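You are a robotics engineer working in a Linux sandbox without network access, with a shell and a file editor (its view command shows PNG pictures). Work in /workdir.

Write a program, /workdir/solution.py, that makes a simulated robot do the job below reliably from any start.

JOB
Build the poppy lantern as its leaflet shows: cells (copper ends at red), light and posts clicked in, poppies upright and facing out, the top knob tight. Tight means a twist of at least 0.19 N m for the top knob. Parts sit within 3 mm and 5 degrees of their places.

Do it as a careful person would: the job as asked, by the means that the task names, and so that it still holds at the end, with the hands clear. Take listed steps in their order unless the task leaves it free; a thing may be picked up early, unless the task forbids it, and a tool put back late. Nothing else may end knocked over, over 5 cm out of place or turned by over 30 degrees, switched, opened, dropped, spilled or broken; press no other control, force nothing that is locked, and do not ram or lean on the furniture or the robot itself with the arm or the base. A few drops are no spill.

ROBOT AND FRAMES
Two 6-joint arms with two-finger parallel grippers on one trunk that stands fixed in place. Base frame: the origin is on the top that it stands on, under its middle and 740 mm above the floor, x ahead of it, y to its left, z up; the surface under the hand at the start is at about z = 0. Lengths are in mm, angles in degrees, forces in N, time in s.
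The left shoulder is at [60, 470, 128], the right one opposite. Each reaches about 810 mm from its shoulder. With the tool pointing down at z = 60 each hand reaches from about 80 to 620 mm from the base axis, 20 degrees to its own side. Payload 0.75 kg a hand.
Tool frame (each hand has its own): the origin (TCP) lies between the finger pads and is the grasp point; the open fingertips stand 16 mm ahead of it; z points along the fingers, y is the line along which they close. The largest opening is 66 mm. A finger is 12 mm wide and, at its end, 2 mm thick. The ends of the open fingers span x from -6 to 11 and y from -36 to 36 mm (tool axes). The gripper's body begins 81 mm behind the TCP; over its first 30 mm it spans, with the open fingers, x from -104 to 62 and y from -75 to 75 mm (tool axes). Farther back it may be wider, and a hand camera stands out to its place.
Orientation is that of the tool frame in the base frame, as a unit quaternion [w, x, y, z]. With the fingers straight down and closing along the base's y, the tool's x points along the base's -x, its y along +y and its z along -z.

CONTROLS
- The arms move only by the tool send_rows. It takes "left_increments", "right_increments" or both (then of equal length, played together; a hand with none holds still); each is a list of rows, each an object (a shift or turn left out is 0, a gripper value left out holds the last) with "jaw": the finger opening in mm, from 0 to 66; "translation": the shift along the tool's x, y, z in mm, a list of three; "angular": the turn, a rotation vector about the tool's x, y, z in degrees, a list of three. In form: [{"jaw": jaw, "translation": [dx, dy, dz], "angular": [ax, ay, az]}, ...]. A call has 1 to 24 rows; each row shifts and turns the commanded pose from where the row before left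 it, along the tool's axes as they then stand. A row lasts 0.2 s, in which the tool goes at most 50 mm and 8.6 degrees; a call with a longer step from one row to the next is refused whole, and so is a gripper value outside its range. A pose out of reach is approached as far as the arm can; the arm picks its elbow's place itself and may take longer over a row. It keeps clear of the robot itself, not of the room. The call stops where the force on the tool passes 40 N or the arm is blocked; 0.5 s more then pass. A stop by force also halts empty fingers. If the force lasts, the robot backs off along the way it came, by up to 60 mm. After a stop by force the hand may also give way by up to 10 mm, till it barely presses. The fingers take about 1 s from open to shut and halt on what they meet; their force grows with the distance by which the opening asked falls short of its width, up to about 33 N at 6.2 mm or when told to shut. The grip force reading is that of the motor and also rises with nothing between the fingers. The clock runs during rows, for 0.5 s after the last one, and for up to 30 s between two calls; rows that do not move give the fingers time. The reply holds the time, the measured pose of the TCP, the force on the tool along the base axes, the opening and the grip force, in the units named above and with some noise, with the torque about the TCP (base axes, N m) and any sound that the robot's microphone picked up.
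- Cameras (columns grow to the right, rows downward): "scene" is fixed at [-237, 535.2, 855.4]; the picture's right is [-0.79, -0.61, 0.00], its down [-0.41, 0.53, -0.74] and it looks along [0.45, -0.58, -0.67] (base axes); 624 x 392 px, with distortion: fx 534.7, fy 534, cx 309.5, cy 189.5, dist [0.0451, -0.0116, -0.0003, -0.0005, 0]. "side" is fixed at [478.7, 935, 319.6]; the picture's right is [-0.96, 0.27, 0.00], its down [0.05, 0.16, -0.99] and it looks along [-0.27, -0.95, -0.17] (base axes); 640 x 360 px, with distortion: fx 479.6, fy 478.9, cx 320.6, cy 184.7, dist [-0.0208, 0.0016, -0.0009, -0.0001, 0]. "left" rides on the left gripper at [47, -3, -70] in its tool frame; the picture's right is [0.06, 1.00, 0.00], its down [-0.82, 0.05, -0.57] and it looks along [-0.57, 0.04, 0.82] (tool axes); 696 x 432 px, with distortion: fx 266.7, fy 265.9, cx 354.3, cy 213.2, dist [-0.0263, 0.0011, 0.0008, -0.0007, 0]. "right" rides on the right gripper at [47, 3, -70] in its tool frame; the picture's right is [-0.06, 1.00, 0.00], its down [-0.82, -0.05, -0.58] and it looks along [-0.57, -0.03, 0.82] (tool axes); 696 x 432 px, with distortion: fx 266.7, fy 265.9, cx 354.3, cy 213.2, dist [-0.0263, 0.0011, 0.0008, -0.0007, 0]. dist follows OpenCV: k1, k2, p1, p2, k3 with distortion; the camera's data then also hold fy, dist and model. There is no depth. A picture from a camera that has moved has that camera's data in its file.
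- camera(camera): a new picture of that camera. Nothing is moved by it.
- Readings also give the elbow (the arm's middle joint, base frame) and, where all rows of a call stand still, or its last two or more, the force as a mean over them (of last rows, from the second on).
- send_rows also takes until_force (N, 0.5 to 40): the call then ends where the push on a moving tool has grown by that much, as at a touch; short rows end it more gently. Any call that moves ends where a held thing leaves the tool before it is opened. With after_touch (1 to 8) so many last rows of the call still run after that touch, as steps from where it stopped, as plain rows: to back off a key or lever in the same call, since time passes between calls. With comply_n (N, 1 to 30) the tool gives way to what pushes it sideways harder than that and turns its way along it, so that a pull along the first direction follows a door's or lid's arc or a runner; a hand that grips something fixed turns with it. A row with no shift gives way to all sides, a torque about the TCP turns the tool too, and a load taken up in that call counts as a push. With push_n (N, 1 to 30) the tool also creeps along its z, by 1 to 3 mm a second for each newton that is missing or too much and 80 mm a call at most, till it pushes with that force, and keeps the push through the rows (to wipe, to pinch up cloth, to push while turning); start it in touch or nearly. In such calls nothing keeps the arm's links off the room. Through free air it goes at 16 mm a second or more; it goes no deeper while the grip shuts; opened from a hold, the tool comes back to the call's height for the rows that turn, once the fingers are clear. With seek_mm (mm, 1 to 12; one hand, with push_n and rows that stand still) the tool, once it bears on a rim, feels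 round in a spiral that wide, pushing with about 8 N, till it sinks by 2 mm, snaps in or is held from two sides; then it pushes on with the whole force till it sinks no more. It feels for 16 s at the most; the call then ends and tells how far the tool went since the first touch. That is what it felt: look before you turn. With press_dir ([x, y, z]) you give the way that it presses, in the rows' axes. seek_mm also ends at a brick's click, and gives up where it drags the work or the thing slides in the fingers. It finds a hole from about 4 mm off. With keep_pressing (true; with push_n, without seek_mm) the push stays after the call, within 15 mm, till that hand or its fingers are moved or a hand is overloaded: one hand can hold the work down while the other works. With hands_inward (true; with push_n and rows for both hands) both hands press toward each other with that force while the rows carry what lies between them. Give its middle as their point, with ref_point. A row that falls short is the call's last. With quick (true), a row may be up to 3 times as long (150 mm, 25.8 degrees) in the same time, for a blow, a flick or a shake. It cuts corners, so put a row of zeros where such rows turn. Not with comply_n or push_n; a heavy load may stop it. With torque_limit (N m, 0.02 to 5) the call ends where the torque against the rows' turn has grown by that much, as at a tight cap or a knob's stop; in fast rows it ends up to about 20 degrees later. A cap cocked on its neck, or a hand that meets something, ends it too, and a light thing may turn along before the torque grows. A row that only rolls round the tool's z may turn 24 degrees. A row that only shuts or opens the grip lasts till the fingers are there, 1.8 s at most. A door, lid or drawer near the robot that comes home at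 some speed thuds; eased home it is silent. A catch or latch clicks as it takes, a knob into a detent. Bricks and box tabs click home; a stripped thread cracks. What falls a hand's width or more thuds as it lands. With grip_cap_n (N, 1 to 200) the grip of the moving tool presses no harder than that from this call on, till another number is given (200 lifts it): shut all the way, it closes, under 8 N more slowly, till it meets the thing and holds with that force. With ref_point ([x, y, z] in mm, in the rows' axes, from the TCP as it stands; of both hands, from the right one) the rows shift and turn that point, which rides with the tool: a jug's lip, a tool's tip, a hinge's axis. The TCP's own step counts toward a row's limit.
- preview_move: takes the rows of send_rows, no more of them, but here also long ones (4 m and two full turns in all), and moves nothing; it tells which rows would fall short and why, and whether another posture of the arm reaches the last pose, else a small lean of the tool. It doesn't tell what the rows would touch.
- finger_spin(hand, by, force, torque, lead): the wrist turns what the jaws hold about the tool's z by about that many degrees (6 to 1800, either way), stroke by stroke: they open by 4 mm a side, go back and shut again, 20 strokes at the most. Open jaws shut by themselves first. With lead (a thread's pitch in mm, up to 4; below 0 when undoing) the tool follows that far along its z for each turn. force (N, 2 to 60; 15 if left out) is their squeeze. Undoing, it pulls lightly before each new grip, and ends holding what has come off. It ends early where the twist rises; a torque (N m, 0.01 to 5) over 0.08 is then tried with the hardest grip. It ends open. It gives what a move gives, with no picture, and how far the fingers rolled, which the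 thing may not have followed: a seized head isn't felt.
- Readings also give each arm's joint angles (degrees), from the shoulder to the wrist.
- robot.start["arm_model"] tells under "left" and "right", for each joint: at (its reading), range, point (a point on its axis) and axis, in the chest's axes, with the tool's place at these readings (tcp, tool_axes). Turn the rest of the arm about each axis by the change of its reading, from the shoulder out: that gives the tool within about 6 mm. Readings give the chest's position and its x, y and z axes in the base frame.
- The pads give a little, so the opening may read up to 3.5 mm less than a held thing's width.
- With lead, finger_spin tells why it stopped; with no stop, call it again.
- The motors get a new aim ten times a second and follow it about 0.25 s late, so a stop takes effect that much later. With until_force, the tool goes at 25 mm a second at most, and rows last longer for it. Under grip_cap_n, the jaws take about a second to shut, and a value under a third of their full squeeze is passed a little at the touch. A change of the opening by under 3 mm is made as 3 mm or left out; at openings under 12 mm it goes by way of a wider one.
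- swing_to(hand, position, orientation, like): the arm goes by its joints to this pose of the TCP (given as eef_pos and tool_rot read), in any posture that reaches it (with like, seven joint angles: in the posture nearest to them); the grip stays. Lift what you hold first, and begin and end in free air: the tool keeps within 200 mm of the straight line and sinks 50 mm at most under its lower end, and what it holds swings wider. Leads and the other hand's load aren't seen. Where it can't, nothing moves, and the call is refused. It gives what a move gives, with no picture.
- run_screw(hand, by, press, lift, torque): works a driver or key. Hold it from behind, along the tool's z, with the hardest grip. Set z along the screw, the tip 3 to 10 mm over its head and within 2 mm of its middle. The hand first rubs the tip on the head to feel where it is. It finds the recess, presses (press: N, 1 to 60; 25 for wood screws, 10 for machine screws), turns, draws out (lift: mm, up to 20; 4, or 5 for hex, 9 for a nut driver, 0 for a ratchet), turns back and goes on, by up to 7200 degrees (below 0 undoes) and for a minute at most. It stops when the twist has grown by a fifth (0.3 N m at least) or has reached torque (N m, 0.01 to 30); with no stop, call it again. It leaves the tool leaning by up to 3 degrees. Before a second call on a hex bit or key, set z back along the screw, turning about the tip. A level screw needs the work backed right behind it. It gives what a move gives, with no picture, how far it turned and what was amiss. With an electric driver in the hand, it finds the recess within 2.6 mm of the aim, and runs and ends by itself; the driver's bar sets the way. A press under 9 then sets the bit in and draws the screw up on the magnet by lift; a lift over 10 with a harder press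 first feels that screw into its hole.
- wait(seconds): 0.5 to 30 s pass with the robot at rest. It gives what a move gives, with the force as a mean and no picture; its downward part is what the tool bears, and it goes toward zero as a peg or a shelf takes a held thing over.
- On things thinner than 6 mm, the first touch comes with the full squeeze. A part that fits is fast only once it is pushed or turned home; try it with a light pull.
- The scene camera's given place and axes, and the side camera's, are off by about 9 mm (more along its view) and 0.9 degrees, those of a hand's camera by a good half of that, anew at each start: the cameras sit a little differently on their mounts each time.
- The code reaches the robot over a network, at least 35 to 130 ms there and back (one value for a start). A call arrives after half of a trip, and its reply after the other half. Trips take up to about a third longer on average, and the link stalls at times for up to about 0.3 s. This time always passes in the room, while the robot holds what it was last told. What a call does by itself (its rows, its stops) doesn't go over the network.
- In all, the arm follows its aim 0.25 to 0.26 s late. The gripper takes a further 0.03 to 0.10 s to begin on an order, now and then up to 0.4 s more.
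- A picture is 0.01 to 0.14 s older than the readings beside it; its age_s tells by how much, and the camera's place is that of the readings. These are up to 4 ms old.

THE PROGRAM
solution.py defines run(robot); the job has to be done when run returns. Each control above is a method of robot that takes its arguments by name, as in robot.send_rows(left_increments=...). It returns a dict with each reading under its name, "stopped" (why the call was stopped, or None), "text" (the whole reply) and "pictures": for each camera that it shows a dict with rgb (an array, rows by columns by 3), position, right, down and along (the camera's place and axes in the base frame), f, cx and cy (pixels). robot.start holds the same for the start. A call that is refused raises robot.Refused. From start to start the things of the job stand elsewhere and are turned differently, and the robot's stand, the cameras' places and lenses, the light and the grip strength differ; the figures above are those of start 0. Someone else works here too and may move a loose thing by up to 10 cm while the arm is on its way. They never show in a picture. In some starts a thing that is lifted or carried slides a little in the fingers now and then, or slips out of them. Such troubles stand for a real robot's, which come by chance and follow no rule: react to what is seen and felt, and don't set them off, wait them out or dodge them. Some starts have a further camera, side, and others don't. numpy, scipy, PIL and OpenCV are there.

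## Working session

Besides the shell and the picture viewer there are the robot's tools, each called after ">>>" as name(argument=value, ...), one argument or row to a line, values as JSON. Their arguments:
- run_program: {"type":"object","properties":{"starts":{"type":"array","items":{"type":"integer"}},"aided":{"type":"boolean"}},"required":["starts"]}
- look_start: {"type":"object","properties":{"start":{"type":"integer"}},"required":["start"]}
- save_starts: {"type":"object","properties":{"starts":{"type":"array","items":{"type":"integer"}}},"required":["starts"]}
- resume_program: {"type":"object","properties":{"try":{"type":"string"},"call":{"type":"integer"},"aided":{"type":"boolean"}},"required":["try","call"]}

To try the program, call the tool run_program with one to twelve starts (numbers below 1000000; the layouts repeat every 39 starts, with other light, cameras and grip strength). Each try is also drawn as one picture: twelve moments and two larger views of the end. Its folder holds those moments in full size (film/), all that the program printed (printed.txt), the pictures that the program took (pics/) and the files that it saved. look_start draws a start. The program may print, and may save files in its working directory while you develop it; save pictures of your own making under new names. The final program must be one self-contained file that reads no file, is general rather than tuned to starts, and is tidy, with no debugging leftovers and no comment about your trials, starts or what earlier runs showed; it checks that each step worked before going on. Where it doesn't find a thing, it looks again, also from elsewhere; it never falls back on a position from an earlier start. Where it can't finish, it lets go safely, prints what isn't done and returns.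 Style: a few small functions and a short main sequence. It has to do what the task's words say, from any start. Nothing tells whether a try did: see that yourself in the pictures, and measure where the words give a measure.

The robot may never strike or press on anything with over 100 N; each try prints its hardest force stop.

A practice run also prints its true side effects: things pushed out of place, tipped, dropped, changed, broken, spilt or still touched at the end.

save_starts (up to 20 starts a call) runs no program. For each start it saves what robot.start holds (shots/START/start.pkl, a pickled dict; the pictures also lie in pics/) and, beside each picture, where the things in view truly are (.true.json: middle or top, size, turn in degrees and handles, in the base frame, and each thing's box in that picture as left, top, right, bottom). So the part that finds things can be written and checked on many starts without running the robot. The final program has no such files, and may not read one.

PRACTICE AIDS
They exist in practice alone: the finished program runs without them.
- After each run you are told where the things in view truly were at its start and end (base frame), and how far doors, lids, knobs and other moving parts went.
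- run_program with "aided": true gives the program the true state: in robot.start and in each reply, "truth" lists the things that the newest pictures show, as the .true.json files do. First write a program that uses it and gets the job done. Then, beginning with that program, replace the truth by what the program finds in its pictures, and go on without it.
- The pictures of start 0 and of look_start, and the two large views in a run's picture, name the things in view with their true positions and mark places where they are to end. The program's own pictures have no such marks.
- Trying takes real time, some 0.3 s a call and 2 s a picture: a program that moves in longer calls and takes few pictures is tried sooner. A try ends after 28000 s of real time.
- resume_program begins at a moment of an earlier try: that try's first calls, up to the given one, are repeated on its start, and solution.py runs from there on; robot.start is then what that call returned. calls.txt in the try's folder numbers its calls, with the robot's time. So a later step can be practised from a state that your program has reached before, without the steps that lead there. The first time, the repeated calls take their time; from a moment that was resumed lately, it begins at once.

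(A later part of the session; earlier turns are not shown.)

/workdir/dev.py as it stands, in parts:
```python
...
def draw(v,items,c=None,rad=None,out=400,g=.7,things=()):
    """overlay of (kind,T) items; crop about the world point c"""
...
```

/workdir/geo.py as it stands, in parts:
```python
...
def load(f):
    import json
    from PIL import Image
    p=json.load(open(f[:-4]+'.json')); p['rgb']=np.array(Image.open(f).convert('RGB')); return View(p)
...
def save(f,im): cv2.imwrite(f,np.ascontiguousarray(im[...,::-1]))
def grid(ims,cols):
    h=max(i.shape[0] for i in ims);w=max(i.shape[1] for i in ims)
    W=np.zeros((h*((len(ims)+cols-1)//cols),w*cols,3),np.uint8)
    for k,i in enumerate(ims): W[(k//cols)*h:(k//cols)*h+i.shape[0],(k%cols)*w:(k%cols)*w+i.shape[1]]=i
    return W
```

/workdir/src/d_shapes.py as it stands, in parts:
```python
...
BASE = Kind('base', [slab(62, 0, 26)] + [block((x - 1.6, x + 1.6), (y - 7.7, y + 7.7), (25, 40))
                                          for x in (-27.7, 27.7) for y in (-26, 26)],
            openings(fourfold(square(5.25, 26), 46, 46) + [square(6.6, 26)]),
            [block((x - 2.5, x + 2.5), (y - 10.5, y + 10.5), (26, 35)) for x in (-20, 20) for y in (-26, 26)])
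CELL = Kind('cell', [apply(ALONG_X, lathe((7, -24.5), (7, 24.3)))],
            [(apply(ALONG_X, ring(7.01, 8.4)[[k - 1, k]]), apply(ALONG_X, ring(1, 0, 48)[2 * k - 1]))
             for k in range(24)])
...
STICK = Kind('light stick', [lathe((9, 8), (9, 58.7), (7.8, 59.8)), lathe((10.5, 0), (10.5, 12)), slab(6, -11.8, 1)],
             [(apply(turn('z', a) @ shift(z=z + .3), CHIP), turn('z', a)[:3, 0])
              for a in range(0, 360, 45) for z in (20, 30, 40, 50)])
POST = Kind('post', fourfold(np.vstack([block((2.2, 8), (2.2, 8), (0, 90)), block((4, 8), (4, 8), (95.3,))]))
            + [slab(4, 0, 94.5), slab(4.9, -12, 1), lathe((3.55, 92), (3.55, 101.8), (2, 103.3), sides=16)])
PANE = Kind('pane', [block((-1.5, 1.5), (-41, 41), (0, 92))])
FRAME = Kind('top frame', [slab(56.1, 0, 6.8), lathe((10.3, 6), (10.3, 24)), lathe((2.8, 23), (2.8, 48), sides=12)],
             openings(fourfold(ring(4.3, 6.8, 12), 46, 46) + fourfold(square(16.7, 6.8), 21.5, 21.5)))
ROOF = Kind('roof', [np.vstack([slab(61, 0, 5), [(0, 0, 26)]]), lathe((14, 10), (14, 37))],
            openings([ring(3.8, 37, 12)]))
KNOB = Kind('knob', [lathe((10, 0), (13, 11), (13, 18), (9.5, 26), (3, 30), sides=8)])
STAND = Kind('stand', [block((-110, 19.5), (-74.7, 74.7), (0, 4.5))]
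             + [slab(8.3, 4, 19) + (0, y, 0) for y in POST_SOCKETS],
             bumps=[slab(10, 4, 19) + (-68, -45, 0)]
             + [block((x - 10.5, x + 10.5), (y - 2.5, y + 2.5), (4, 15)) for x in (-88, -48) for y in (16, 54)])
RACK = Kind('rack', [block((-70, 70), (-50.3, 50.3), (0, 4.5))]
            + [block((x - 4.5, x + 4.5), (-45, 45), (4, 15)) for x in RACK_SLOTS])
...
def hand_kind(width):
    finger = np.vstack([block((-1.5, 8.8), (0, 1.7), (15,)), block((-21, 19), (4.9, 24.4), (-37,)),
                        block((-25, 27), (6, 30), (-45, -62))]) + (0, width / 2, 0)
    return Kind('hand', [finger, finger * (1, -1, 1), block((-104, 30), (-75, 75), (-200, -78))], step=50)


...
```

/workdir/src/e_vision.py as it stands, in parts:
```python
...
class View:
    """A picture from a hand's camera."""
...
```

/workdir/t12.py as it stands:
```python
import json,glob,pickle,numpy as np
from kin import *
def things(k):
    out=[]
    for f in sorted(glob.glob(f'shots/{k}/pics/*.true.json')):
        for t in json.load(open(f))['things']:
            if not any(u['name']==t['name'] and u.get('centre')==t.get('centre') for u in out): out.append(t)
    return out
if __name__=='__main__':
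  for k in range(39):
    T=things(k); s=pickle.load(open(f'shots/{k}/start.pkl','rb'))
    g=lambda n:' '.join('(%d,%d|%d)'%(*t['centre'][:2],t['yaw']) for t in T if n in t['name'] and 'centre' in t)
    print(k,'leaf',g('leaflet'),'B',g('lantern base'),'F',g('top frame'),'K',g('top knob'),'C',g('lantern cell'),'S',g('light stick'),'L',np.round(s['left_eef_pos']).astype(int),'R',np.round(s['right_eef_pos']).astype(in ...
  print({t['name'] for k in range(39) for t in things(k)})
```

```bash
cd /workdir && cat > pr.sh <<'E'
#!/bin/bash
# pr.sh 017_start3 : filtered log
grep -v "^left_\|^right_\|^chest\|   settle" /workdir/runs/$1/printed.txt | sed -e 's/time_s.*//; s/; the commanded pose is now the measured one//g; s/\[ */[/g; s/  */ /g' | cut -c1-${2:-170}
E
./pr.sh 017_start3 | sed -n '24,190p'
```

```text
pane [214.96 53.12 51.35] 164.69 [-0.05 0.01 1. ]
calls 68
PICK cell right lean 0.18 True call 68
 locate cell 0.55 83.99 [-1.42 -2.47 0.09 0.03 0.71 -3.01]
 locate cell 0.73 160.7 [-0.09 -0.88 0.02 -0.03 -0.87 3.66]
 down [-0.21 0.35 -0.32] [-0.31 0.96 0.68] F [0. 1.1 6.1] w 24.5 0.1
 shut [0.2 0.11 -0.46] [-0.63 1.28 0.29] F [0.1 2.4 9.8] w 12.7 32.8
 up [0.17 -0.08 -0.29] [-0.85 -1.23 0.25] F [-0.5 -0.1 -8.8] w 12.7 33.0 [-0.32 0.41 -0.29 0.1 0.05 -0.68] [0. -5.37 -2.77 0.03 8.14 -0.04]
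 grip 0.73 65.86 [-0.03 1.09 0.34 0. 2.21 -0.94] [0.22 0.17 0.33 0.01 0.5 0.22]
PLACE lean 1.96 True call 80
 locate base 0.71 576.7 [0.03 0.15 -0.1 -0.05 -0.15 -0.09]
 anchor left 0.74 379.53 [-0.17 -0.3 -0.24 -0.07 0.13 0.02]
 anchor right 0.67 197.12 [0.09 0.27 0.35 0.21 -0.15 -0.01]
 grip 0.68 104.41 [-0.32 0.09 -0.23 0. -0.47 0.53] [0.17 0.15 0.23 0.01 0.44 0.22]
 z 13 [-0.21 0.06 -0.26] [-0.72 0.65 12.6 ] F [0.4 1.9 4.5] w 12.7 33.4
 z 10 [-0.21 0.06 -0.25] [-0.64 1.13 9.48] F [1. 0.7 4.8] w 12.7 33.1
 z 7 [-0.21 0.06 -0.34] [0.14 0.92 7.28] F [1.4 1.4 6.6] w 12.7 32.7
 z 4 [-0.03 -0.08 -0.49] [0.42 1.12 5.58] F [0.5 -0.3 11.1] w 12.7 33.1
 z 1 [-0.03 -0.07 -0.49] [0.6 1.01 3.27] F [-0.1 -0.3 10. ] w 12.7 33.1
 CALL 94 send_rows None {'heard': 'snap'}
 z -2 [0.13 -0.06 -0.32] [0.29 0.9 1.47] F [-0.9 -1.5 12.9] w 12.7 33.1
 eased [0.13 -0.06 -0.32] [0.39 0.8 1.47] F [-0.1 -1.8 4.4] w 12.7 33.2
 open [0.13 -0.06 -0.32] [0.49 1. 1.47] F [1.1 2. 0.5] w 24.7 0.0
 placed 0.7 127.35 [-0.32 -0.19 0.95 -1.82 0.22 -0.32]
PICK cell right lean 22.1 True call 101
 locate cell 0.66 70.74 [-0.3 0.22 0.35 0.02 0.55 -0.84]
 locate cell 0.67 154.63 [-0.1 -0.23 0.49 -0. 0.51 0.06]
 down [-0.14 -0. 0.04] [0.54 1.89 0.92] F [-0.9 2.3 11.1] w 24.7 0.0
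 shut [-0.15 0.02 0.13] [0.23 0.99 -0.07] F [0.4 0.1 5.5] w 12.7 32.8
 up [-0.27 -0.07 -0.38] [-0.14 -1.96 0.28] F [1.1 -0.5 -8.2] w 12.7 32.6 [0. 0.15 -0.11 0.12 -0.42 -0.32] [0. -5.3 -2.45 4.57 6.6 -6.12]
 grip 0.67 64.23 [-0.03 -0.21 0.06 0. 0.01 0.36] [0.2 0.21 0.3 0.01 0.43 0.3 ]
PLACE lean 0.34 True call 113
 locate base 0.72 491.3 [0.37 -0.17 0.04 0.15 0.02 -0.09]
 anchor left 0.74 292.98 [-0.28 0.36 -0.21 -0.13 0.04 0.01]
 anchor right 0.7 198.22 [0.21 -0.35 0.24 0.06 0.07 -0.01]
 grip 0.64 100.74 [-0. 0.38 0.69 0. 0.79 0.4 ] [0.18 0.21 0.23 0.01 0.38 0.29]
 z 13 [-0.07 -0.21 0.28] [0.24 0.73 12.89] F [0.9 1.9 4.6] w 12.7 32.4
 z 10 [0.02 -0.29 0.28] [0.33 0.53 11.49] F [0.1 -0.2 8.1] w 12.7 33.2
 z 7 [0.02 -0.28 0.2 ] [0.31 0.11 8.89] F [0.5 -1. 8.7] w 12.8 32.4
 z 4 [-0.07 -0.21 0.21] [0.5 -0.2 6.48] F [0.8 -0.8 9.5] w 12.8 33.4
 z 1 [-0.07 -0.2 -0.11] [0.39 -0.3 5.58] F [0.2 -2.5 14.6] w 12.8 32.7
 CALL 130 send_rows stopped in row 2 (right hand): it sank and bears again, or is held from two sides {'the right tool went since the first touch': [-0.4, 0.7, -6.1], 'he
 seek [0.45 -0.47 -0.58] [-0.08 0.38 -1.13] F [0.8 1.8 3.6] w 13.0 33.1 
 after [0.45 -0.47 -0.42] [-0.08 0.28 -1.13] F [1.3 1.9 3.4] w 12.8 33.0
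 open [0.71 -0.69 -0.67] [2.01 0.59 -1.23] F [2. 0.1 1.2] w 24.8 0.1
 placed 0.61 128.43 [0.55 -1.07 2.98 0.02 -3.81 -0.03]
PICK light stick right lean 32.75 True call 139
 locate light stick 0.71 169.67 [2.01 -2.71 1.18 -2.73 -1.03 -10.33]
 locate light stick 0.63 184.98 [2.41 -0.05 -0.35 0.03 0.79 -0.42]
 down [-0.08 -0.25 -0.26] [0.43 0.97 1.12] F [3.3 0. 4.2] w 28.9 0.0
 shut [-0.2 0.24 -0.13] [-0.68 0.76 -0.88] F [-6.3 -2.3 2.4] w 16.4 33.0
 up [-0.13 0.53 0.02] [-2.59 0.19 -2.6 ] F [0.5 -0.2 -7.7] w 16.4 32.8 [-0.1 -0.15 -0.48 -0.03 0.07 -0.1 ] [0. -2.78 -1.48 -0.03 4.16 -0.9 ]
 grip 0.44 122.76 [0.02 -0.29 1.42 -0.54 0.04 45.18] [0.26 0.2 0.29 0.19 0.25 0.71]
PLACE lean 59.52 True call 151
 locate base 0.73 424.54 [-0.17 0.08 0.09 -0.05 0.02 0.04]
 anchor left 0.73 342.61 [-0.04 0.18 -0.5 -0.07 0.06 0.03]
 anchor right 0.7 81.8 [0.01 -0.11 0.62 0.05 -0.03 0.01]
 grip 0.66 283.17 [3.08 -1.17 -1.14 0.31 -0.51 45.62] [0.15 0.18 0.15 0.18 0.14 0.55]
 z 12 [-0.09 -0.11 -0.1 ] [-0.03 -0.37 12.07] F [-0.3 -1.7 3.6] w 16.4 33.2
 z 9 [0.18 -0.18 -0.09] [-0.86 0.32 9.54] F [-0.3 -1.3 5.9] w 16.4 33.1
 z 6 [-0.08 -0.2 -0.1 ] [-1.05 0.41 8.02] F [-1.1 -1.3 8.2] w 16.4 33.7
 z 3 [-0.18 -0.36 0.1 ] [-1.08 0.5 5.6 ] F [-2.1 -1.1 10.1] w 16.4 33.0
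 z 0 [-0.38 -0.54 0.25] [-0.99 0.6 4.28] F [-3.4 -3.1 12.8] w 16.4 33.1
 z -3 [-0.25 -0.88 0.3 ] [-0.61 1.11 2.96] F [-3.6 -3. 15.4] w 16.6 32.9
 CALL 170 send_rows None {'heard': 'snap'}
 z -6 [-0.09 -0.7 0.01] [-0.21 0.79 -0.68] F [-4.1 -2.8 14.7] w 16.6 32.9
 eased [-0.09 -0.75 0.01] [-0.11 0.79 -0.68] F [-0.9 2.4 3.8] w 16.6 32.8
 open [0.05 -0.07 0.13] [-1.3 0.96 -2.39] F [-0.2 1.4 -0.5] w 28.6 0.1
 placed 0.64 239.36 [0.12 -0.3 1. 0.69 0.84 0.25]
PICK post right lean 0.2 True call 177
 locate stand 0.71 152.17 [-0.51 0.5 -0.55 -0.14 0.02 0.15]
 locate post 0.67 148.02 [-0. -0.22 -0.09 0.03 0.38 -0. ]
 locate post 0.65 314.13 [-0.06 -0.02 0.08 0. -0.03 0.12]
 down [0.18 0.07 -0.15] [0.77 0.73 -0.18] F [1.6 -0.6 5.7] w 28.6 0.1
 shut [-0.04 0.3 -0.14] [0.27 0.93 -1.28] F [-1. -0.4 3.5] w 15.1 32.9
 up [-0.09 0.17 -0.26] [-2.01 -0.13 -0.57] F [0.9 -0.2 -7.1] w 15.1 32.7 [-0.16 0.21 -0.3 0.02 -0.11 -0.43] [0. -3.17 -5.8 0.01 8.97 -0.02]
 grip 0.65 186.17 [0.12 0.4 -1.11 -0.69 0.06 -0.27] [0.25 0.21 0.34 0.12 0.18 0.46]
PLACE lean 0.84 True call 190
 locate base 0.75 528.02 [-0.15 -0.03 -0.35 -0.14 -0.01 -0.02]
 anchor left 0.75 327.51 [-0.25 0.03 -0.11 0.02 0.05 0.04]
 anchor right 0.75 200.44 [0.33 0.01 0.09 -0.02 0.01 -0.04]
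 grip 0.71 427.05 [0.45 0.64 -0.25 0.1 0.12 0.06] [0.2 0.19 0.26 0.12 0.14 0.41]
 z 12 [0.09 0.03 -0.01] [-0.28 0.14 12.58] F [1.4 2.5 5.4] w 15.1 32.7
 z 9 [0.09 0.03 -0.01] [-0.29 0.64 11.87] F [1.5 4. 12.5] w 15.1 32.4
 z 6 [0.66 0.01 -0.01] [-0.2 1.64 11.77] F [1.3 5.2 17. ] w 15.1 33.2
 CALL 208 send_rows stopped in row 2 (right hand): it sank and bears again, or is held from two sides {'the right tool went since the first touch': [-0.2, 0.2, -0.9], 'he
 seek [0.59 -0.07 -0.39] [0.05 1.47 -0.54] F [0.2 -0.5 0.2] w 15.1 33.1 
 after [0.59 -0.07 -0.39] [0.05 1.37 -0.54] F [1.1 -1.1 0.5] w 15.1 33.2
 open [0.43 -0.09 -0.55] [-0.05 0.57 -0.93] F [-0.7 -3.4 -1.6] w 27.1 0.0
 placed 0.72 394.47 [0.13 -0.2 0.29 0.31 -0.05 -0.41]
PICK post right lean 0.28 True call 217
 locate stand 0.71 191.47 [-1.47 -0.97 -0.2 0.18 0.11 -0.66]
 locate post 0.69 193.64 [-0.32 -0.05 0.07 -0.09 0.31 0.24]
 locate post 0.67 359.81 [0.14 0.1 -0.02 -0.04 -0.01 -0.1 ]
 down [0.06 0.57 -0.3 ] [-0.55 1.8 -0.02] F [1.2 0.3 5.7] w 27.1 0.1
 shut [0.06 0.57 -0.3 ] [-0.76 1.4 -1.32] F [1.8 0.7 5.7] w 15.1 33.1
 up [-0.09 0.44 -0.42] [-2.93 -0.31 -0.9 ] F [0. 0.3 -7.8] w 15.1 33.1 [-0.15 0.18 -0.35 -0.15 -0.26 -0.53] [0. -3.14 -5.64 -0. 8.79 0. ]
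 grip 0.64 189.57 [0.12 1.78 -0.49 0.04 0.12 -0.05] [0.26 0.21 0.33 0.12 0.18 0.46]
PLACE lean 0.48 True call 230
 locate base 0.7 573.06 [0.36 0.02 -0.01 -0.22 -0.07 0.08]
 anchor left 0.73 315.81 [-0.24 -0.24 0.07 0.08 0.2 0.01]
 anchor right 0.66 259.35 [0.17 0.2 0.22 -0.05 -0.18 -0.01]
 grip 0.71 413.03 [0.15 0.17 -0.42 -0.13 0.05 -0.21] [0.22 0.19 0.23 0.12 0.16 0.42]
 z 12 [-0.05 -0.05 -0.26] [-0.24 0.29 12.17] F [0.1 0.7 5.5] w 15.1 32.7
 z 9 [0.02 0.04 -0.1 ] [-0.65 0.78 11.76] F [-0.7 -0.7 12. ] w 15.1 33.4
 z 6 [0.7 -0.22 -0.01] [-0.67 2.49 11.46] F [0.8 2.2 19.9] w 15.2 32.8
 CALL 245 send_rows stopped in row 2 (right hand): it sank and bears again, or is held from two sides {'the right tool went since the first touch': [0.5, -0.2, -1.2], 'he
 seek [-1.86 1.02 -0.16] [-0.48 1.69 -0.62] F [2. 5.7 4.9] w 15.2 32.8 
 after [-1.86 1.02 -0.32] [-0.48 1.69 -0.62] F [0.6 5.5 4.3] w 15.2 32.6
 open [-1.38 1.07 -0.32] [0.9 2.89 -0.73] F [2.4 6.2 1.8] w 27.2 0.0
 placed 0.7 413.1 [0.23 0.15 0.06 0.16 -0.68 0.09]
PICK post right lean 0.07 True call 254
 locate stand 0.72 222.76 [-1.97 -0.09 -0.08 0.31 0.19 -0.2 ]
 locate post 0.66 158.67 [-0.11 0.01 0.21 -0.32 0.11 0.07]
 locate post 0.65 324.11 [0.03 0.02 -0.09 -0.01 -0.01 -0.19]
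 down [-0.03 0.27 0.04] [0.47 0.25 -0.62] F [1.4 1.5 4.6] w 27.2 0.2
 shut [-0.03 0.39 0.04] [0.16 -0.06 -1.52] F [-2.6 -1.3 1.8] w 15.1 32.8
 up [-0.06 0.48 0.04] [-2.01 -1.33 -0.13] F [0.7 -0.7 -7.9] w 15.1 33.3 [0.14 0.17 -0.19 -0.24 -0.4 0.25] [0. -3.06 -5.49 -0.01 8.55 0.02]
 grip 0.65 186.48 [0.3 -0.09 -0.82 -0.25 0.09 -0.71] [0.26 0.21 0.33 0.12 0.19 0.47]
PLACE lean 0.28 True call 266
 locate base 0.71 444.18 [-0.29 0.16 0.14 0.3 0.02 -0.1 ]
 anchor left 0.73 276.24 [0.04 -0. -0.01 -0.05 0.08 0.05]
 anchor right 0.68 167.26 [-0.09 -0.09 0.3 0.08 0.04 -0.04]
 grip 0.69 469.98 [-0.09 0.61 -0.65 0.03 0.18 0.16] [0.19 0.19 0.25 0.12 0.13 0.38]
 z 12 [0.03 0.04 -0.19] [0.41 -0.05 11.83] F [-1.2 0. 3.6] w 15.1 33.2
 z 9 [0.03 0.04 -0.18] [0.3 -0.06 10.43] F [0.3 2.3 8.8] w 15.1 32.8
 z 6 [0.37 -0.09 -0.18] [0.4 0.35 10.43] F [3.4 5.3 15.2] w 15.1 32.9
 z 3 [0.78 -0.13 -0.18] [0.29 0.55 10.13] F [1.8 4.7 18. ] w 15.2 33.0
 CALL 284 send_rows stopped in row 2 (right hand): it sank and bears again, or is held from two sides {'the right tool went since the first touch': [0.0, -0.1, -12.3], 'h
 seek [-0.05 0.12 -0.31] [-0.16 -0.43 -2.99] F [3.3 7.5 5.9] w 15.1 33.4 
 after [-0.04 -0.04 -0.31] [-0.06 -0.43 -2.98] F [2.6 7. 5.9] w 15.1 32.5
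 open [-0.04 -0.04 -0.31] [-0.06 2.07 -2.98] F [-0.3 -1.2 -0.8] w 27.1 0.1
 placed 0.72 434.32 [0.24 -0.01 -0.25 -0.06 0.32 0.21]
PICK post right lean 0.31 True call 293
 locate stand 0.76 164.18 [-2.46 -2.16 -0.44 -0.16 -0.03 -0.28]
 locate post 0.65 146.09 [-0.1 -0.41 -0.34 -0.12 0.22 0.15]
 locate post 0.66 310.54 [0.21 0.08 -0.01 0.13 -0.03 -0.09]
 down [-0.17 0.18 0.07] [-0.31 2.02 0.09] F [1.8 1.2 6.1] w 27.1 0.0
 shut [-0.09 -0.06 0.15] [-0.71 1.82 -1.1 ] F [0.6 1. 5.4] w 15.2 33.1
 up [-0.18 0.48 0.04] [-2.1 -0.64 -1.12] F [0.1 0.8 -7. ] w 15.2 33.1 [-0.05 -0.01 -0.22 -0.2 -0.25 0.04] [0. -2.97 -5.33 -0.02 8.3 0.05]
 grip 0.69 192.55 [0.36 0.39 0.15 0.08 -1.18 -0.2 ] [0.21 0.25 0.32 0.18 0.12 0.47]
PLACE lean 1.19 True call 304
 locate base 0.69 480.02 [0.44 0.31 -0.11 0.2 -0.11 0.24]
 anchor left 0.75 263.9 [-0.08 -0.29 0.03 -0.17 0.19 -0.09]
 anchor right 0.63 222.03 [0.08 0.23 -0.12 0.14 -0.17 0.1 ]
 grip 0.71 444.35 [0.44 0.26 0.06 0.2 -0. -0.16] [0.18 0.18 0.23 0.13 0.11 0.4 ]
 z 12 [0.15 0.18 -0.14] [0.28 0.26 13.59] F [1.1 1.3 9.1] w 15.2 33.1
 z 9 [0.5 -0.11 -0.14] [0.77 1.67 13.38] F [3.2 4.3 16.5] w 15.1 32.5
 z 6 [0.93 -0.31 -0.21] [1.26 2.28 13.28] F [2.6 2.1 18.9] w 15.2 32.6
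 CALL 320 send_rows None {'the right tool went since the first touch': [4.1, -4.3, -2.7]}
 seek [1.42 0.49 0.52] [4.06 -3.5 10.57] F [0.1 9.6 14.1] w 15.4 33.4 
 after [1.44 0.33 0.52] [4.16 -3.79 10.58] F [0.1 8. 14. ] w 15.4 33.3
 z 7.58 [0.16 0.02 -0. ] [0.1 -0.1 10.87] F [-1.3 6.8 16.7] w 15.4 33.4
 z 4.58 [0.42 -0.2 -0.09] [0.5 -0.7 10.58] F [-1.5 5.5 21.9] w 15.4 32.9
 open [0.56 0.02 -0.27] [9.76 -14.14 1.62] F [0.7 1.6 5. ] w 27.4 0.1
 placed 0.26 450.01 [1.06 2.19 2.65 1.18 -1.65 1.27]
PICK pane right lean 3.09 True call 331
 locate rack 0.6 359.22 [-0.69 -0.54 0.58 -0.12 -0.74 -0.08]
 locate pane 0.67 107.49 [0.27 0.33 0.12 -0.11 1.04 0.08]
 locate pane 0.66 217.03 [-0.32 -0.03 -0.14 -0.09 0.14 0.07]
 down [-0.13 0.46 -0.07] [0.22 -0.04 -1.21] F [2.4 6.7 3.9] w 17.4 0.1
 shut [-0.47 0.35 -0.14] [-0.48 -1.15 -3.4 ] F [-1.9 -5.9 0.1] w 2.0 33.4
 up [-0.94 0.42 -0.26] [-0.53 -1.16 -7.3 ] F [-4.6 -19.2 -6. ] w 2.0 32.7 [0.04 -0.64 -0.22 -0.16 -0.17 -0.23] [0. 0.29 -7.99 -0.01 7.68 -0.48]
 grip 0.73 104.75 [1.06 0.37 -0. 0.37 -0.08 -0.06] [0.19 0.32 0.49 0.22 0.11 0.13]
PLACE lean 0.42 True call 344
 locate base 0.7 415.7 [-0.21 -0.87 0.23 -0.06 0.08 -0.13]
 anchor left 0.73 219.6 [0.01 -0.23 -0.05 0.05 0.15 -0.01]
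```

```bash
cd /workdir && ./pr.sh 017_start3 | sed -n '191,196p'; echo; ./pr.sh 017_start13 | sed -n '25,400p' | grep -v "anchor\| down\| shut\| open\| eased\| after" | cut -c1-150 | head -150
```

```text
 anchor right 0.67 204.1 [-0.04 0.23 0.15 -0.09 -0.01 0.01]
 grip 0.75 246.29 [-0. -0.88 -0.5 -0.2 0.05 0.04] [0.16 0.2 0.31 0.14 0.1 0.1 ]
 z 103 [-0.31 -0.02 0.37] [0.24 0.38 103.6 ] F [-1.1 1.5 4.7] w 2.0 33.6
 z 100 [-0.31 -0.02 0.38] [0.04 0.46 100.4 ] F [0.8 0.7 4.7] w 2.0 32.8
 z 97 [-0.47 -0.03 0.31] [-0.07 -0.16 96.61] F [1.3 1.5 6. ] w 2.0 33.0
 z 94 [-0.31 -0.02 0.32] [0.02 0.42 94.1 ] F [-0.2 2.1 4.7] w 2.0 33.2

calls 71
PICK cell right lean 9.17 True call 71
 locate cell 0.74 83.8 [1.06 0. -0.1 -0.01 0.53 -0.17]
 locate cell 0.72 172.61 [-0.07 -0.09 0.43 0. 0.22 -0.09]
 up [-0.21 0.18 0.17] [-0.31 -0.14 0.71] F [0.4 1.4 -7.9] w 12.9 33.1 [0.02 0.01 0.18 -0.2 -0.39 0.38] [0. -4.49 -2.32 1.43 6.63 -2.13]
 grip 0.72 68.87 [0.15 -1.55 -0.46 0.01 -1.92 -0.05] [0.19 0.16 0.32 0.01 0.51 0.21]
PLACE lean 1.87 True call 83
 locate base 0.71 471.41 [0.05 0.06 0.15 0.17 0.25 0.21]
 grip 0.7 88.85 [-0.07 -0.01 -0.16 0. -0.14 -0.36] [0.18 0.15 0.28 0.01 0.5 0.21]
 z 13 [-0.06 0.04 -0.02] [0.26 0.03 13.18] F [0.9 1.9 3.1] w 12.9 32.7
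 z 10 [-0.06 0.04 -0.01] [0.15 0.22 10.18] F [0.2 0.8 4.7] w 12.9 33.5
 z 7 [-0.06 0.04 -0.01] [-0.35 0.1 7.38] F [0.3 2.4 4.9] w 12.9 33.0
 z 4 [0.2 0.05 -0.02] [-0.36 0.09 6.19] F [0.6 0.8 8.8] w 12.9 32.8
 z 1 [0.25 -0.05 -0.01] [-0.36 0.19 5.19] F [-0.8 -0.3 11.8] w 12.9 32.8
 CALL 100 send_rows None {'heard': 'snap'}
 z -2 [0.25 -0.05 -0.01] [-0.67 0.07 1.49] F [0.6 -0.2 9.7] w 12.9 33.1
 placed 0.71 120.25 [-0.6 -0.04 1.14 0.6 2.18 0.31]
PICK cell right lean 21.99 True call 107
 locate cell 0.74 72.66 [-0.35 -0.27 1.16 -0. 1.22 -0.37]
 locate cell 0.72 154.96 [0.17 -0.02 0.34 -0. -0.09 0.06]
 up [0.2 0.08 -0.09] [-0.82 -0.04 0.79] F [2.1 0.5 -7.3] w 12.9 33.0 [-0.04 0.25 -0.09 -0.23 -0.02 0.01] [0. -4.33 -2.11 3.63 5.57 -4.87]
 grip 0.71 70.46 [-0.11 0.46 -0.04 0.02 -0.86 -0.35] [0.21 0.21 0.31 0.01 0.42 0.27]
PLACE lean 1.3 True call 120
 locate base 0.73 493.05 [-0.28 0.1 0.22 0. 0.08 0.02]
 grip 0.72 110.96 [-0.49 -0.13 -0.09 -0. 0.24 -0.14] [0.2 0.16 0.25 0.01 0.36 0.24]
 z 13 [-0.02 -0.08 0.27] [-0.34 0.06 12.99] F [0.3 1.6 4.2] w 12.9 33.2
 z 10 [-0.07 0.02 -0.14] [-0.94 -0.46 9.89] F [0.4 2.5 3.5] w 12.9 33.3
 z 7 [-0.07 0.02 -0.14] [-1.05 -0.28 6.79] F [1.1 -0.4 5.2] w 12.9 32.9
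 z 4 [0.08 -0.03 -0.14] [-0.65 -0.58 5.59] F [0.4 0. 8.1] w 12.9 33.1
 z 1 [0.18 0.03 -0.14] [-0.85 -0.49 4.4 ] F [0.5 -0.6 11.4] w 12.9 32.9
 CALL 134 send_rows None {'heard': 'snap'}
 z -2 [-0.07 0.02 -0.24] [-0.55 -0.6 0.69] F [0.1 2.1 11.1] w 12.9 33.1
 placed 0.66 124.13 [-1. 0.14 0.91 0.29 0.66 -0.07]
PICK light stick right lean 46.78 True call 141
 locate light stick 0.69 199.51 [0.03 0.2 0.54 -1.43 0.27 0.29]
 locate light stick 0.68 404.04 [-0.05 1.02 0.24 0.42 -0.05 -0.22]
 up [0.16 0.05 0.03] [-1.06 0.13 0.39] F [0.6 -0.2 -7.9] w 16.1 32.7 [-0.16 0.15 -0.1 -0.05 0.01 -0.15] [0. -5.31 -0.76 6.59 1.06 -8.89]
 grip 0.7 172.64 [0.36 1.19 -0.13 0.75 0.71 -0.49] [0.16 0.21 0.18 0.31 0.16 0.59]
PLACE lean 44.31 True call 153
 locate base 0.73 494.45 [0.08 -0.3 -0.08 0.28 -0.1 -0.05]
 grip 0.68 292.98 [0.63 -0.01 -0.44 0.25 -0.22 0.19] [0.16 0.16 0.14 0.23 0.16 0.57]
 z 12 [0.16 0.04 0.23] [0.12 -0.05 12.42] F [2. 0.4 4.3] w 16.1 33.1
 z 9 [0.01 0.08 0.17] [0.31 0.04 10.62] F [0.8 -1. 5.1] w 16.1 32.7
 z 6 [0.08 0.54 -0.33] [0.81 0.14 10.41] F [3.1 -2.2 11.4] w 16.1 33.2
 z 3 [0. 0.72 -0.65] [1.11 0.03 9.61] F [1.6 -3.4 12.3] w 16.1 33.0
 CALL 171 send_rows stopped in row 2 (right hand): it sank and bears again, or is held from two sides {'the right tool went since the first touch': [-
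 seek [-0.73 0.58 -0.09] [0.37 1.08 -0.2 ] F [-1.4 -2.2 0. ] w 16.3 32.5 
 placed 0.67 235.54 [0.39 0.28 0.72 -0.3 0.47 -0.65]
PICK post right lean 0.26 True call 180
 locate stand 0.72 149.56 [-0.02 -0.41 -0.01 0.18 0.11 0.16]
 locate post 0.65 146.19 [0. 0.06 0.02 0.11 0.25 0.15]
 locate post 0.66 310.0 [-0.06 -0.17 -0.03 -0.11 0.05 -0.28]
 up [0. 0.37 -0.32] [-1.81 -0. 0.2 ] F [2. 0. -6.3] w 15.2 33.0 [-0.04 0.09 -0.06 -0.2 -0.35 -0.31] [0. -2.95 -5.37 -0.01 8.32 0.04]
 grip 0.68 188.5 [-0.44 -0.09 -0.47 -0.09 0.07 0.19] [0.25 0.21 0.34 0.12 0.18 0.46]
PLACE lean 0.75 True call 193
 locate base 0.72 459.0 [0.13 0.7 -0.51 -0.07 -0.09 -0.13]
 grip 0.66 490.21 [-0.63 -0.27 0.06 -0.05 -0.04 -0.39] [0.24 0.14 0.17 0.09 0.15 0.34]
 z 12 [0.19 -0.05 0.03] [-0.02 -0.34 12.01] F [-0.5 -0.1 3.6] w 15.2 32.8
 z 9 [0.19 -0.05 0.03] [-0.03 -0.15 9.01] F [0.1 0.7 4.4] w 15.2 33.0
 z 6 [0.19 -0.05 0.03] [0.16 -0.26 6.31] F [1.4 1.6 4.3] w 15.2 33.0
 z 3 [0.19 -0.05 0.04] [0.05 -0.07 2.91] F [0.1 0.2 5.1] w 15.2 33.7
 z 0 [0.19 -0.05 0.04] [0.35 -0.08 1.01] F [0.5 1.5 7.9] w 15.2 33.1
 z -3 [0.19 -0.05 0.04] [0.45 0.12 0.81] F [2. 5.2 14.9] w 15.2 32.9
 z -6 [0.25 -0.15 -0.12] [0.55 0.13 0.91] F [1.3 1.6 15.3] w 15.2 33.6
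 CALL 209 send_rows None {'heard': 'snap'}
 z -9 [0.5 -0.15 -0.12] [0.44 0.22 0.02] F [2.6 1.3 18.4] w 15.2 32.8
 placed 0.65 406.88 [0.57 0.35 -0.18 -0.02 0.21 0.01]
PICK post right lean 0.23 True call 216
 locate stand 0.74 190.28 [-0.92 -0.22 -0.17 -0.01 0.03 -0.19]
 locate post 0.68 147.76 [-0.38 -0. -0.1 0.06 0.38 0.24]
 locate post 0.65 311.7 [0.32 -0.04 -0.16 -0.1 -0.06 -0.18]
 up [0.07 0.3 -0.09] [-1.7 0.23 -0.09] F [1.3 0.2 -7.2] w 15.2 32.9 [-0.06 0.09 -0.12 -0.25 -0.17 -0.08] [0. -2.84 -5.26 -0.01 8.1 0.04]
 grip 0.67 190.29 [-0.33 0.02 -0.11 -0.46 -0.12 -0.12] [0.25 0.21 0.34 0.12 0.18 0.46]
PLACE lean 0.78 True call 227
 locate base 0.69 537.78 [0.31 0.12 0.18 -0.05 -0.13 0.08]
 grip 0.68 467.55 [-0.3 0.33 -0.06 0.19 -0.12 -0.17] [0.24 0.15 0.19 0.1 0.16 0.35]
 z 12 [-0.02 0. 0.2 ] [-0.8 0.76 12.39] F [0.9 0.9 5.6] w 15.2 33.2
 z 9 [-0.02 0. 0.2 ] [-0.91 1.16 11.79] F [2.9 3.5 13.9] w 15.2 32.8
 z 6 [0.29 -0.09 0.2 ] [-0.92 1.46 11.69] F [1.1 4. 16.3] w 15.2 33.6
 CALL 242 send_rows stopped in row 2 (right hand): it sank and bears again, or is held from two sides {'the right tool went since the first touch': [0
 seek [0.6 -0.19 -0.21] [0.06 1.22 -1. ] F [-0.9 -2.4 -1.1] w 15.2 33.0 
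 placed 0.64 391.59 [-0.49 0.32 -0.63 -0.18 -0. -0. ]
PICK post right lean 0.2 True call 251
 locate stand 0.78 182.42 [-0.8 -0.19 -0.11 -0.15 -0.01 -0.19]
 locate post 0.68 147.11 [-0.29 -0.37 -0.38 -0.22 0.33 0.15]
 locate post 0.69 311.84 [0.27 0.04 0.16 0.06 -0.02 0.06]
 up [-0.23 0.34 -0.23] [-1.13 0.67 -0.4 ] F [1. 1.5 -6. ] w 15.2 33.4 [-0.17 -0.21 0.17 -0.07 -0.37 -0.38] [0. -2.68 -5.18 -0. 7.86 0. ]
 grip 0.7 192.5 [0.06 0.52 -0.27 0.09 0.17 -0.41] [0.21 0.26 0.32 0.18 0.12 0.43]
PLACE lean 0.53 True call 262
 locate base 0.72 393.9 [-0.38 -0.65 0.08 0.06 0.37 0.16]
 grip 0.68 437.25 [-0.44 0.02 0.13 -0.04 0.04 0.08] [0.14 0.24 0.27 0.18 0.1 0.36]
 z 12 [-0.06 0.1 -0.07] [-0.53 0.56 12.32] F [0.5 0.9 4.5] w 15.2 33.0
 z 9 [-0.11 0.21 -0.07] [-0.62 0.35 11.12] F [0.9 6.3 11. ] w 15.2 32.9
 z 6 [0.2 0.11 -0.18] [-0.53 0.76 11.12] F [2.4 8.6 14.3] w 15.2 32.9
 CALL 279 send_rows None {'the right tool went since the first touch': [1.0, 1.3, -1.8]}
 seek [1.38 -0.17 -1.1 ] [0.55 2.16 9.14] F [1.6 8.5 17.5] w 15.2 33.2 
 z 6.14 [0.26 -0. 0.77] [0. -0.1 9.15] F [2.4 4.6 21.1] w 15.2 32.7
 z 3.14 [0.57 -0.1 0.77] [0.49 0.41 9.05] F [2.4 3.9 22.7] w 15.2 33.4
 placed 0.65 422.41 [0.53 0.24 0.68 0.18 -0.32 -2.54]
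PICK post right lean 0.13 True call 290
 locate stand 0.77 158.06 [-1.26 -0.3 -0.03 0.16 -0.04 0.1 ]
 locate post 0.71 144.71 [0.16 -0.35 -0.15 -0.23 0.29 -0.26]
 locate post 0.7 310.84 [-0.09 -0.05 0.12 0.05 0.03 -0.04]
 up [-0.52 0.52 -0.3 ] [-1.45 -0.51 -1.68] F [1.6 1.2 -6.4] w 15.2 33.2 [-0.09 -0.3 0.06 -0.03 -0.49 -0.39] [0. -2.48 -5.16 -0.01 7.64 0.02]
 grip 0.72 188.19 [-0.4 0.67 -0.57 0.18 -0.13 -0.02] [0.2 0.26 0.34 0.18 0.11 0.44]
PLACE lean 0.72 True call 301
 locate base 0.71 463.75 [0.36 0.6 -0.02 0.18 0.05 -0.04]
 grip 0.69 454.3 [-0.3 0.29 0.15 0.02 0.1 -0.18] [0.14 0.25 0.18 0.16 0.09 0.36]
 z 12 [0.08 0.01 -0.06] [0.42 0.6 12.35] F [0.7 3.9 9. ] w 15.2 33.2
 z 9 [0.44 0.06 -0.21] [0.51 1.31 12.25] F [1.3 5.2 14.7] w 15.2 33.1
 z 6 [0.44 0.06 -0.21] [0.5 1.5 12.15] F [0.8 -1. 14. ] w 15.2 33.1
 CALL 315 send_rows None {'the right tool went since the first touch': [0.9, 0.6, -2.0]}
 seek [1.01 -0.28 -1.08] [1.29 1.81 10.37] F [3.8 9.3 14. ] w 15.2 33.1 
 z 7.37 [0.26 0. 0. ] [-0.2 -0.3 10.37] F [3.5 5.9 17.9] w 15.2 33.2
 z 4.37 [0.41 -0.05 -0. ] [-0.2 -0.4 10.38] F [3.3 4. 20. ] w 15.2 33.8
 placed 0.3 461.46 [-0.43 1.36 2.6 0.47 0.5 -0.01]
PICK pane left lean 2.89 True call 326
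 locate rack 0.6 235.79 [-5.07 0.35 -0.84 -0.14 0.09 -0.14]
 locate pane 0.73 106.38 [-0.47 -0.38 0.07 0.18 1.73 -0.17]
 locate pane 0.68 185.03 [-0.74 -0.42 0.04 0.14 0.57 0.03]
 up [0.75 -0.23 -0.09] [1.6 2.75 -2.3 ] F [0.7 -0.3 -7.6] w 2.1 32.8 [-0.13 -0.18 -0.25 -0.58 -0.11 -0.04] [0. -2.84 -4.53 -0.26 7.35 0.6 ]
 grip 0.7 125.03 [-0.22 -1.19 0.37 0.52 -0.58 -0.4 ] [0.2 0.26 0.54 0.17 0.11 0.11]
PLACE lean 0.45 True call 339
 locate base 0.71 241.03 [0.07 -0.53 -0.63 -0.13 0.05 -0.41]
 grip 0.66 264.76 [0.55 1.14 -1.18 -0.73 -0.11 -0.05] [0.17 0.18 0.19 0.16 0.11 0.12]
 z 103 [0.14 -0.12 0.14] [-0.24 -0.42 102.55] F [-0.1 -4.9 5.6] w 2.1 33.3
 z 100 [0.51 -0.07 -0.07] [-0.05 -0.28 96.2 ] F [1.9 -9.7 4.9] w 2.1 33.4
 z 97 [0.51 -0.07 -0.1 ] [0.34 -0.43 93.79] F [1.4 -9.4 5.3] w 2.1 33.2
 z 94 [0.36 -0.02 -0.13] [0.44 -0.68 91.75] F [0.9 -8.5 5.4] w 2.1 33.0
 z 84 [0.77 -0.08 -0.26] [0.23 -0.62 78.62] F [1.1 -12.8 5.6] w 2.1 33.0
 z 74 [0.67 -0.13 -0.21] [0.99 -0.92 69.31] F [1.3 -13.4 6.1] w 2.1 32.5
 z 64 [0.06 -0.18 -0.17] [1.37 -1.47 66.71] F [1.1 -9.8 12.8] w 2.1 32.6
 z 54 [-1.14 -0.14 -0.73] [-3.63 -4.42 61.68] F [0.1 -14.9 16.1] w 2.1 32.8
 CALL 360 send_rows stopped in row 2 (left hand): it sank and bears again, or is held from two sides {'the left tool went since the first touch': [-11
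 seek [4.51 -3.03 -2.6 ] [-13.42 -8.89 49.51] F [-1.8 -2.1 2.2] w 2.3 32.7 
 z 40.4 [-1.03 -0.23 -0.21] [-0.87 -1.39 48.57] F [-0.4 -15. 14. ] w 2.1 32.6
 CALL 365 send_rows None {'heard': 'thud, thud, thud'}
 placed 0.37 180.81 [3.83 -0.18 0.05 -2.32 -2.61 0.73]
PICK pane left lean 2.92 True call 370
 locate rack 0.55 351.23 [-4.89 -0.14 -1.04 -0.1 0.1 -0.08]
 locate pane 0.42 80.49 [-0.51 -0.02 -0.05 0.12 0.47 0.09]
Traceback (most recent call last):
 File "solution.py", line 1255, in run
 try: main(spy)
 ~~~~^^^^^
 File "solution.py", line 1297, in main
 B.bring(t, B.empty_seats(kind, (BASE,)))
 ~~~~~~~^^^^^^^^^^^^^^^^^^^^^^^^^^^^^^^^^
 File "solution.py", line 1232, in bring
 self.pick(arm, thing, G)
```

```bash
cd /workdir
cat >> dev.py <<'E'
KINDS={k.name:k for k in (BASE,CELL,STICK,POST,PANE,FRAME,ROOF,KNOB,STAND,RACK)}
class _A: pass
def mk(v):
    w=View.__new__(View); w.rgb=cv2.imdecode(v[0],1); w.arm=_A(); w.arm.hand,w.T,w.tool,w.focus,w.centre,w.dist,wd,w.arm.wood,w.arm.mount=v[1:]; w.fingers=hand_kind(round(wd)); w.width=wd; return w
def rec(name):
    return [(tag,[mk(v) for v in V],[(KINDS.get(n),T) for n,T in I]) for tag,V,I in pickle.load(open(f'runs/{name}/rec.pkl','rb'))]
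E
./pr.sh 017_start13 | sed -n '5,24p'; python - <<'E'
from dev import *
ims=[]
for n in ('017_start3','017_start13'):
    R=[r for r in rec(n) if r[2][0][0] is PANE]
    print([r[0] for r in R])
    ims+=[draw(v,R[0][2],out=696,g=.8) for v in R[0][1]]+[draw(v,R[1][2],out=696,g=.8) for v in R[1][1]]
save('v/a.png',grid([ims[i] for i in(0,3,1,4,2,5)],2))
E
```

```text
wall [200. -615. 450.] 0.0 [0. 0. 1.]
beyond [475. 500. 140.] 0.0 [0. 0. 1.]
base [150.22 -36.4 19.84] 52.6 [-0. 0. 1.]
stand [274.47 -253.85 8.13] 0.0 [-0. 0. 1.]
rack [262.27 158.67 6.89] 163.55 [-0. -0.01 1. ]
roof [437.16 -66.57 17.74] 79.95 [-0. -0. 1.]
top frame [429.38 -275.06 23.64] 77.65 [0. 0. 1.]
leaflet [597.4 -31.35 126.83] 0.17 [0.49 0. 0.87]
knob [324.52 45.81 14.07] 36.83 [-0. 0. 1.]
cell [192.21 -229.27 9.3 ] 166.68 [-0.16 0.04 0.99]
cell [271.43 -218.67 14.12] -89.86 [0. 0.02 1. ]
light stick [307.84 -143.55 7.52] 102.5 [-0.98 -0.22 -0.03]
post [319.47 -312.34 63.49] 0.0 [-0. 0. 1.]
post [319.47 -273.34 63.49] 0.0 [-0. 0. 1.]
post [319.47 -234.34 63.48] 0.0 [-0. 0. 1.]
post [319.46 -195.34 63.48] 0.0 [-0. 0. 1.]
pane [316.59 142.57 51.44] 164.02 [0.04 -0.02 1. ]
pane [281.47 152.38 51.6 ] 163.89 [0.05 -0.02 1. ]
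pane [242.15 163.89 51.57] 163.79 [-0.05 0.01 1. ]
pane [207.68 174.82 51.34] 163.48 [-0.03 0.01 1. ]
['pick', 'grip', 'grip', 'pushed', 'placed']
['pick', 'grip', 'grip', 'blocked', 'pushed', 'placed']
```

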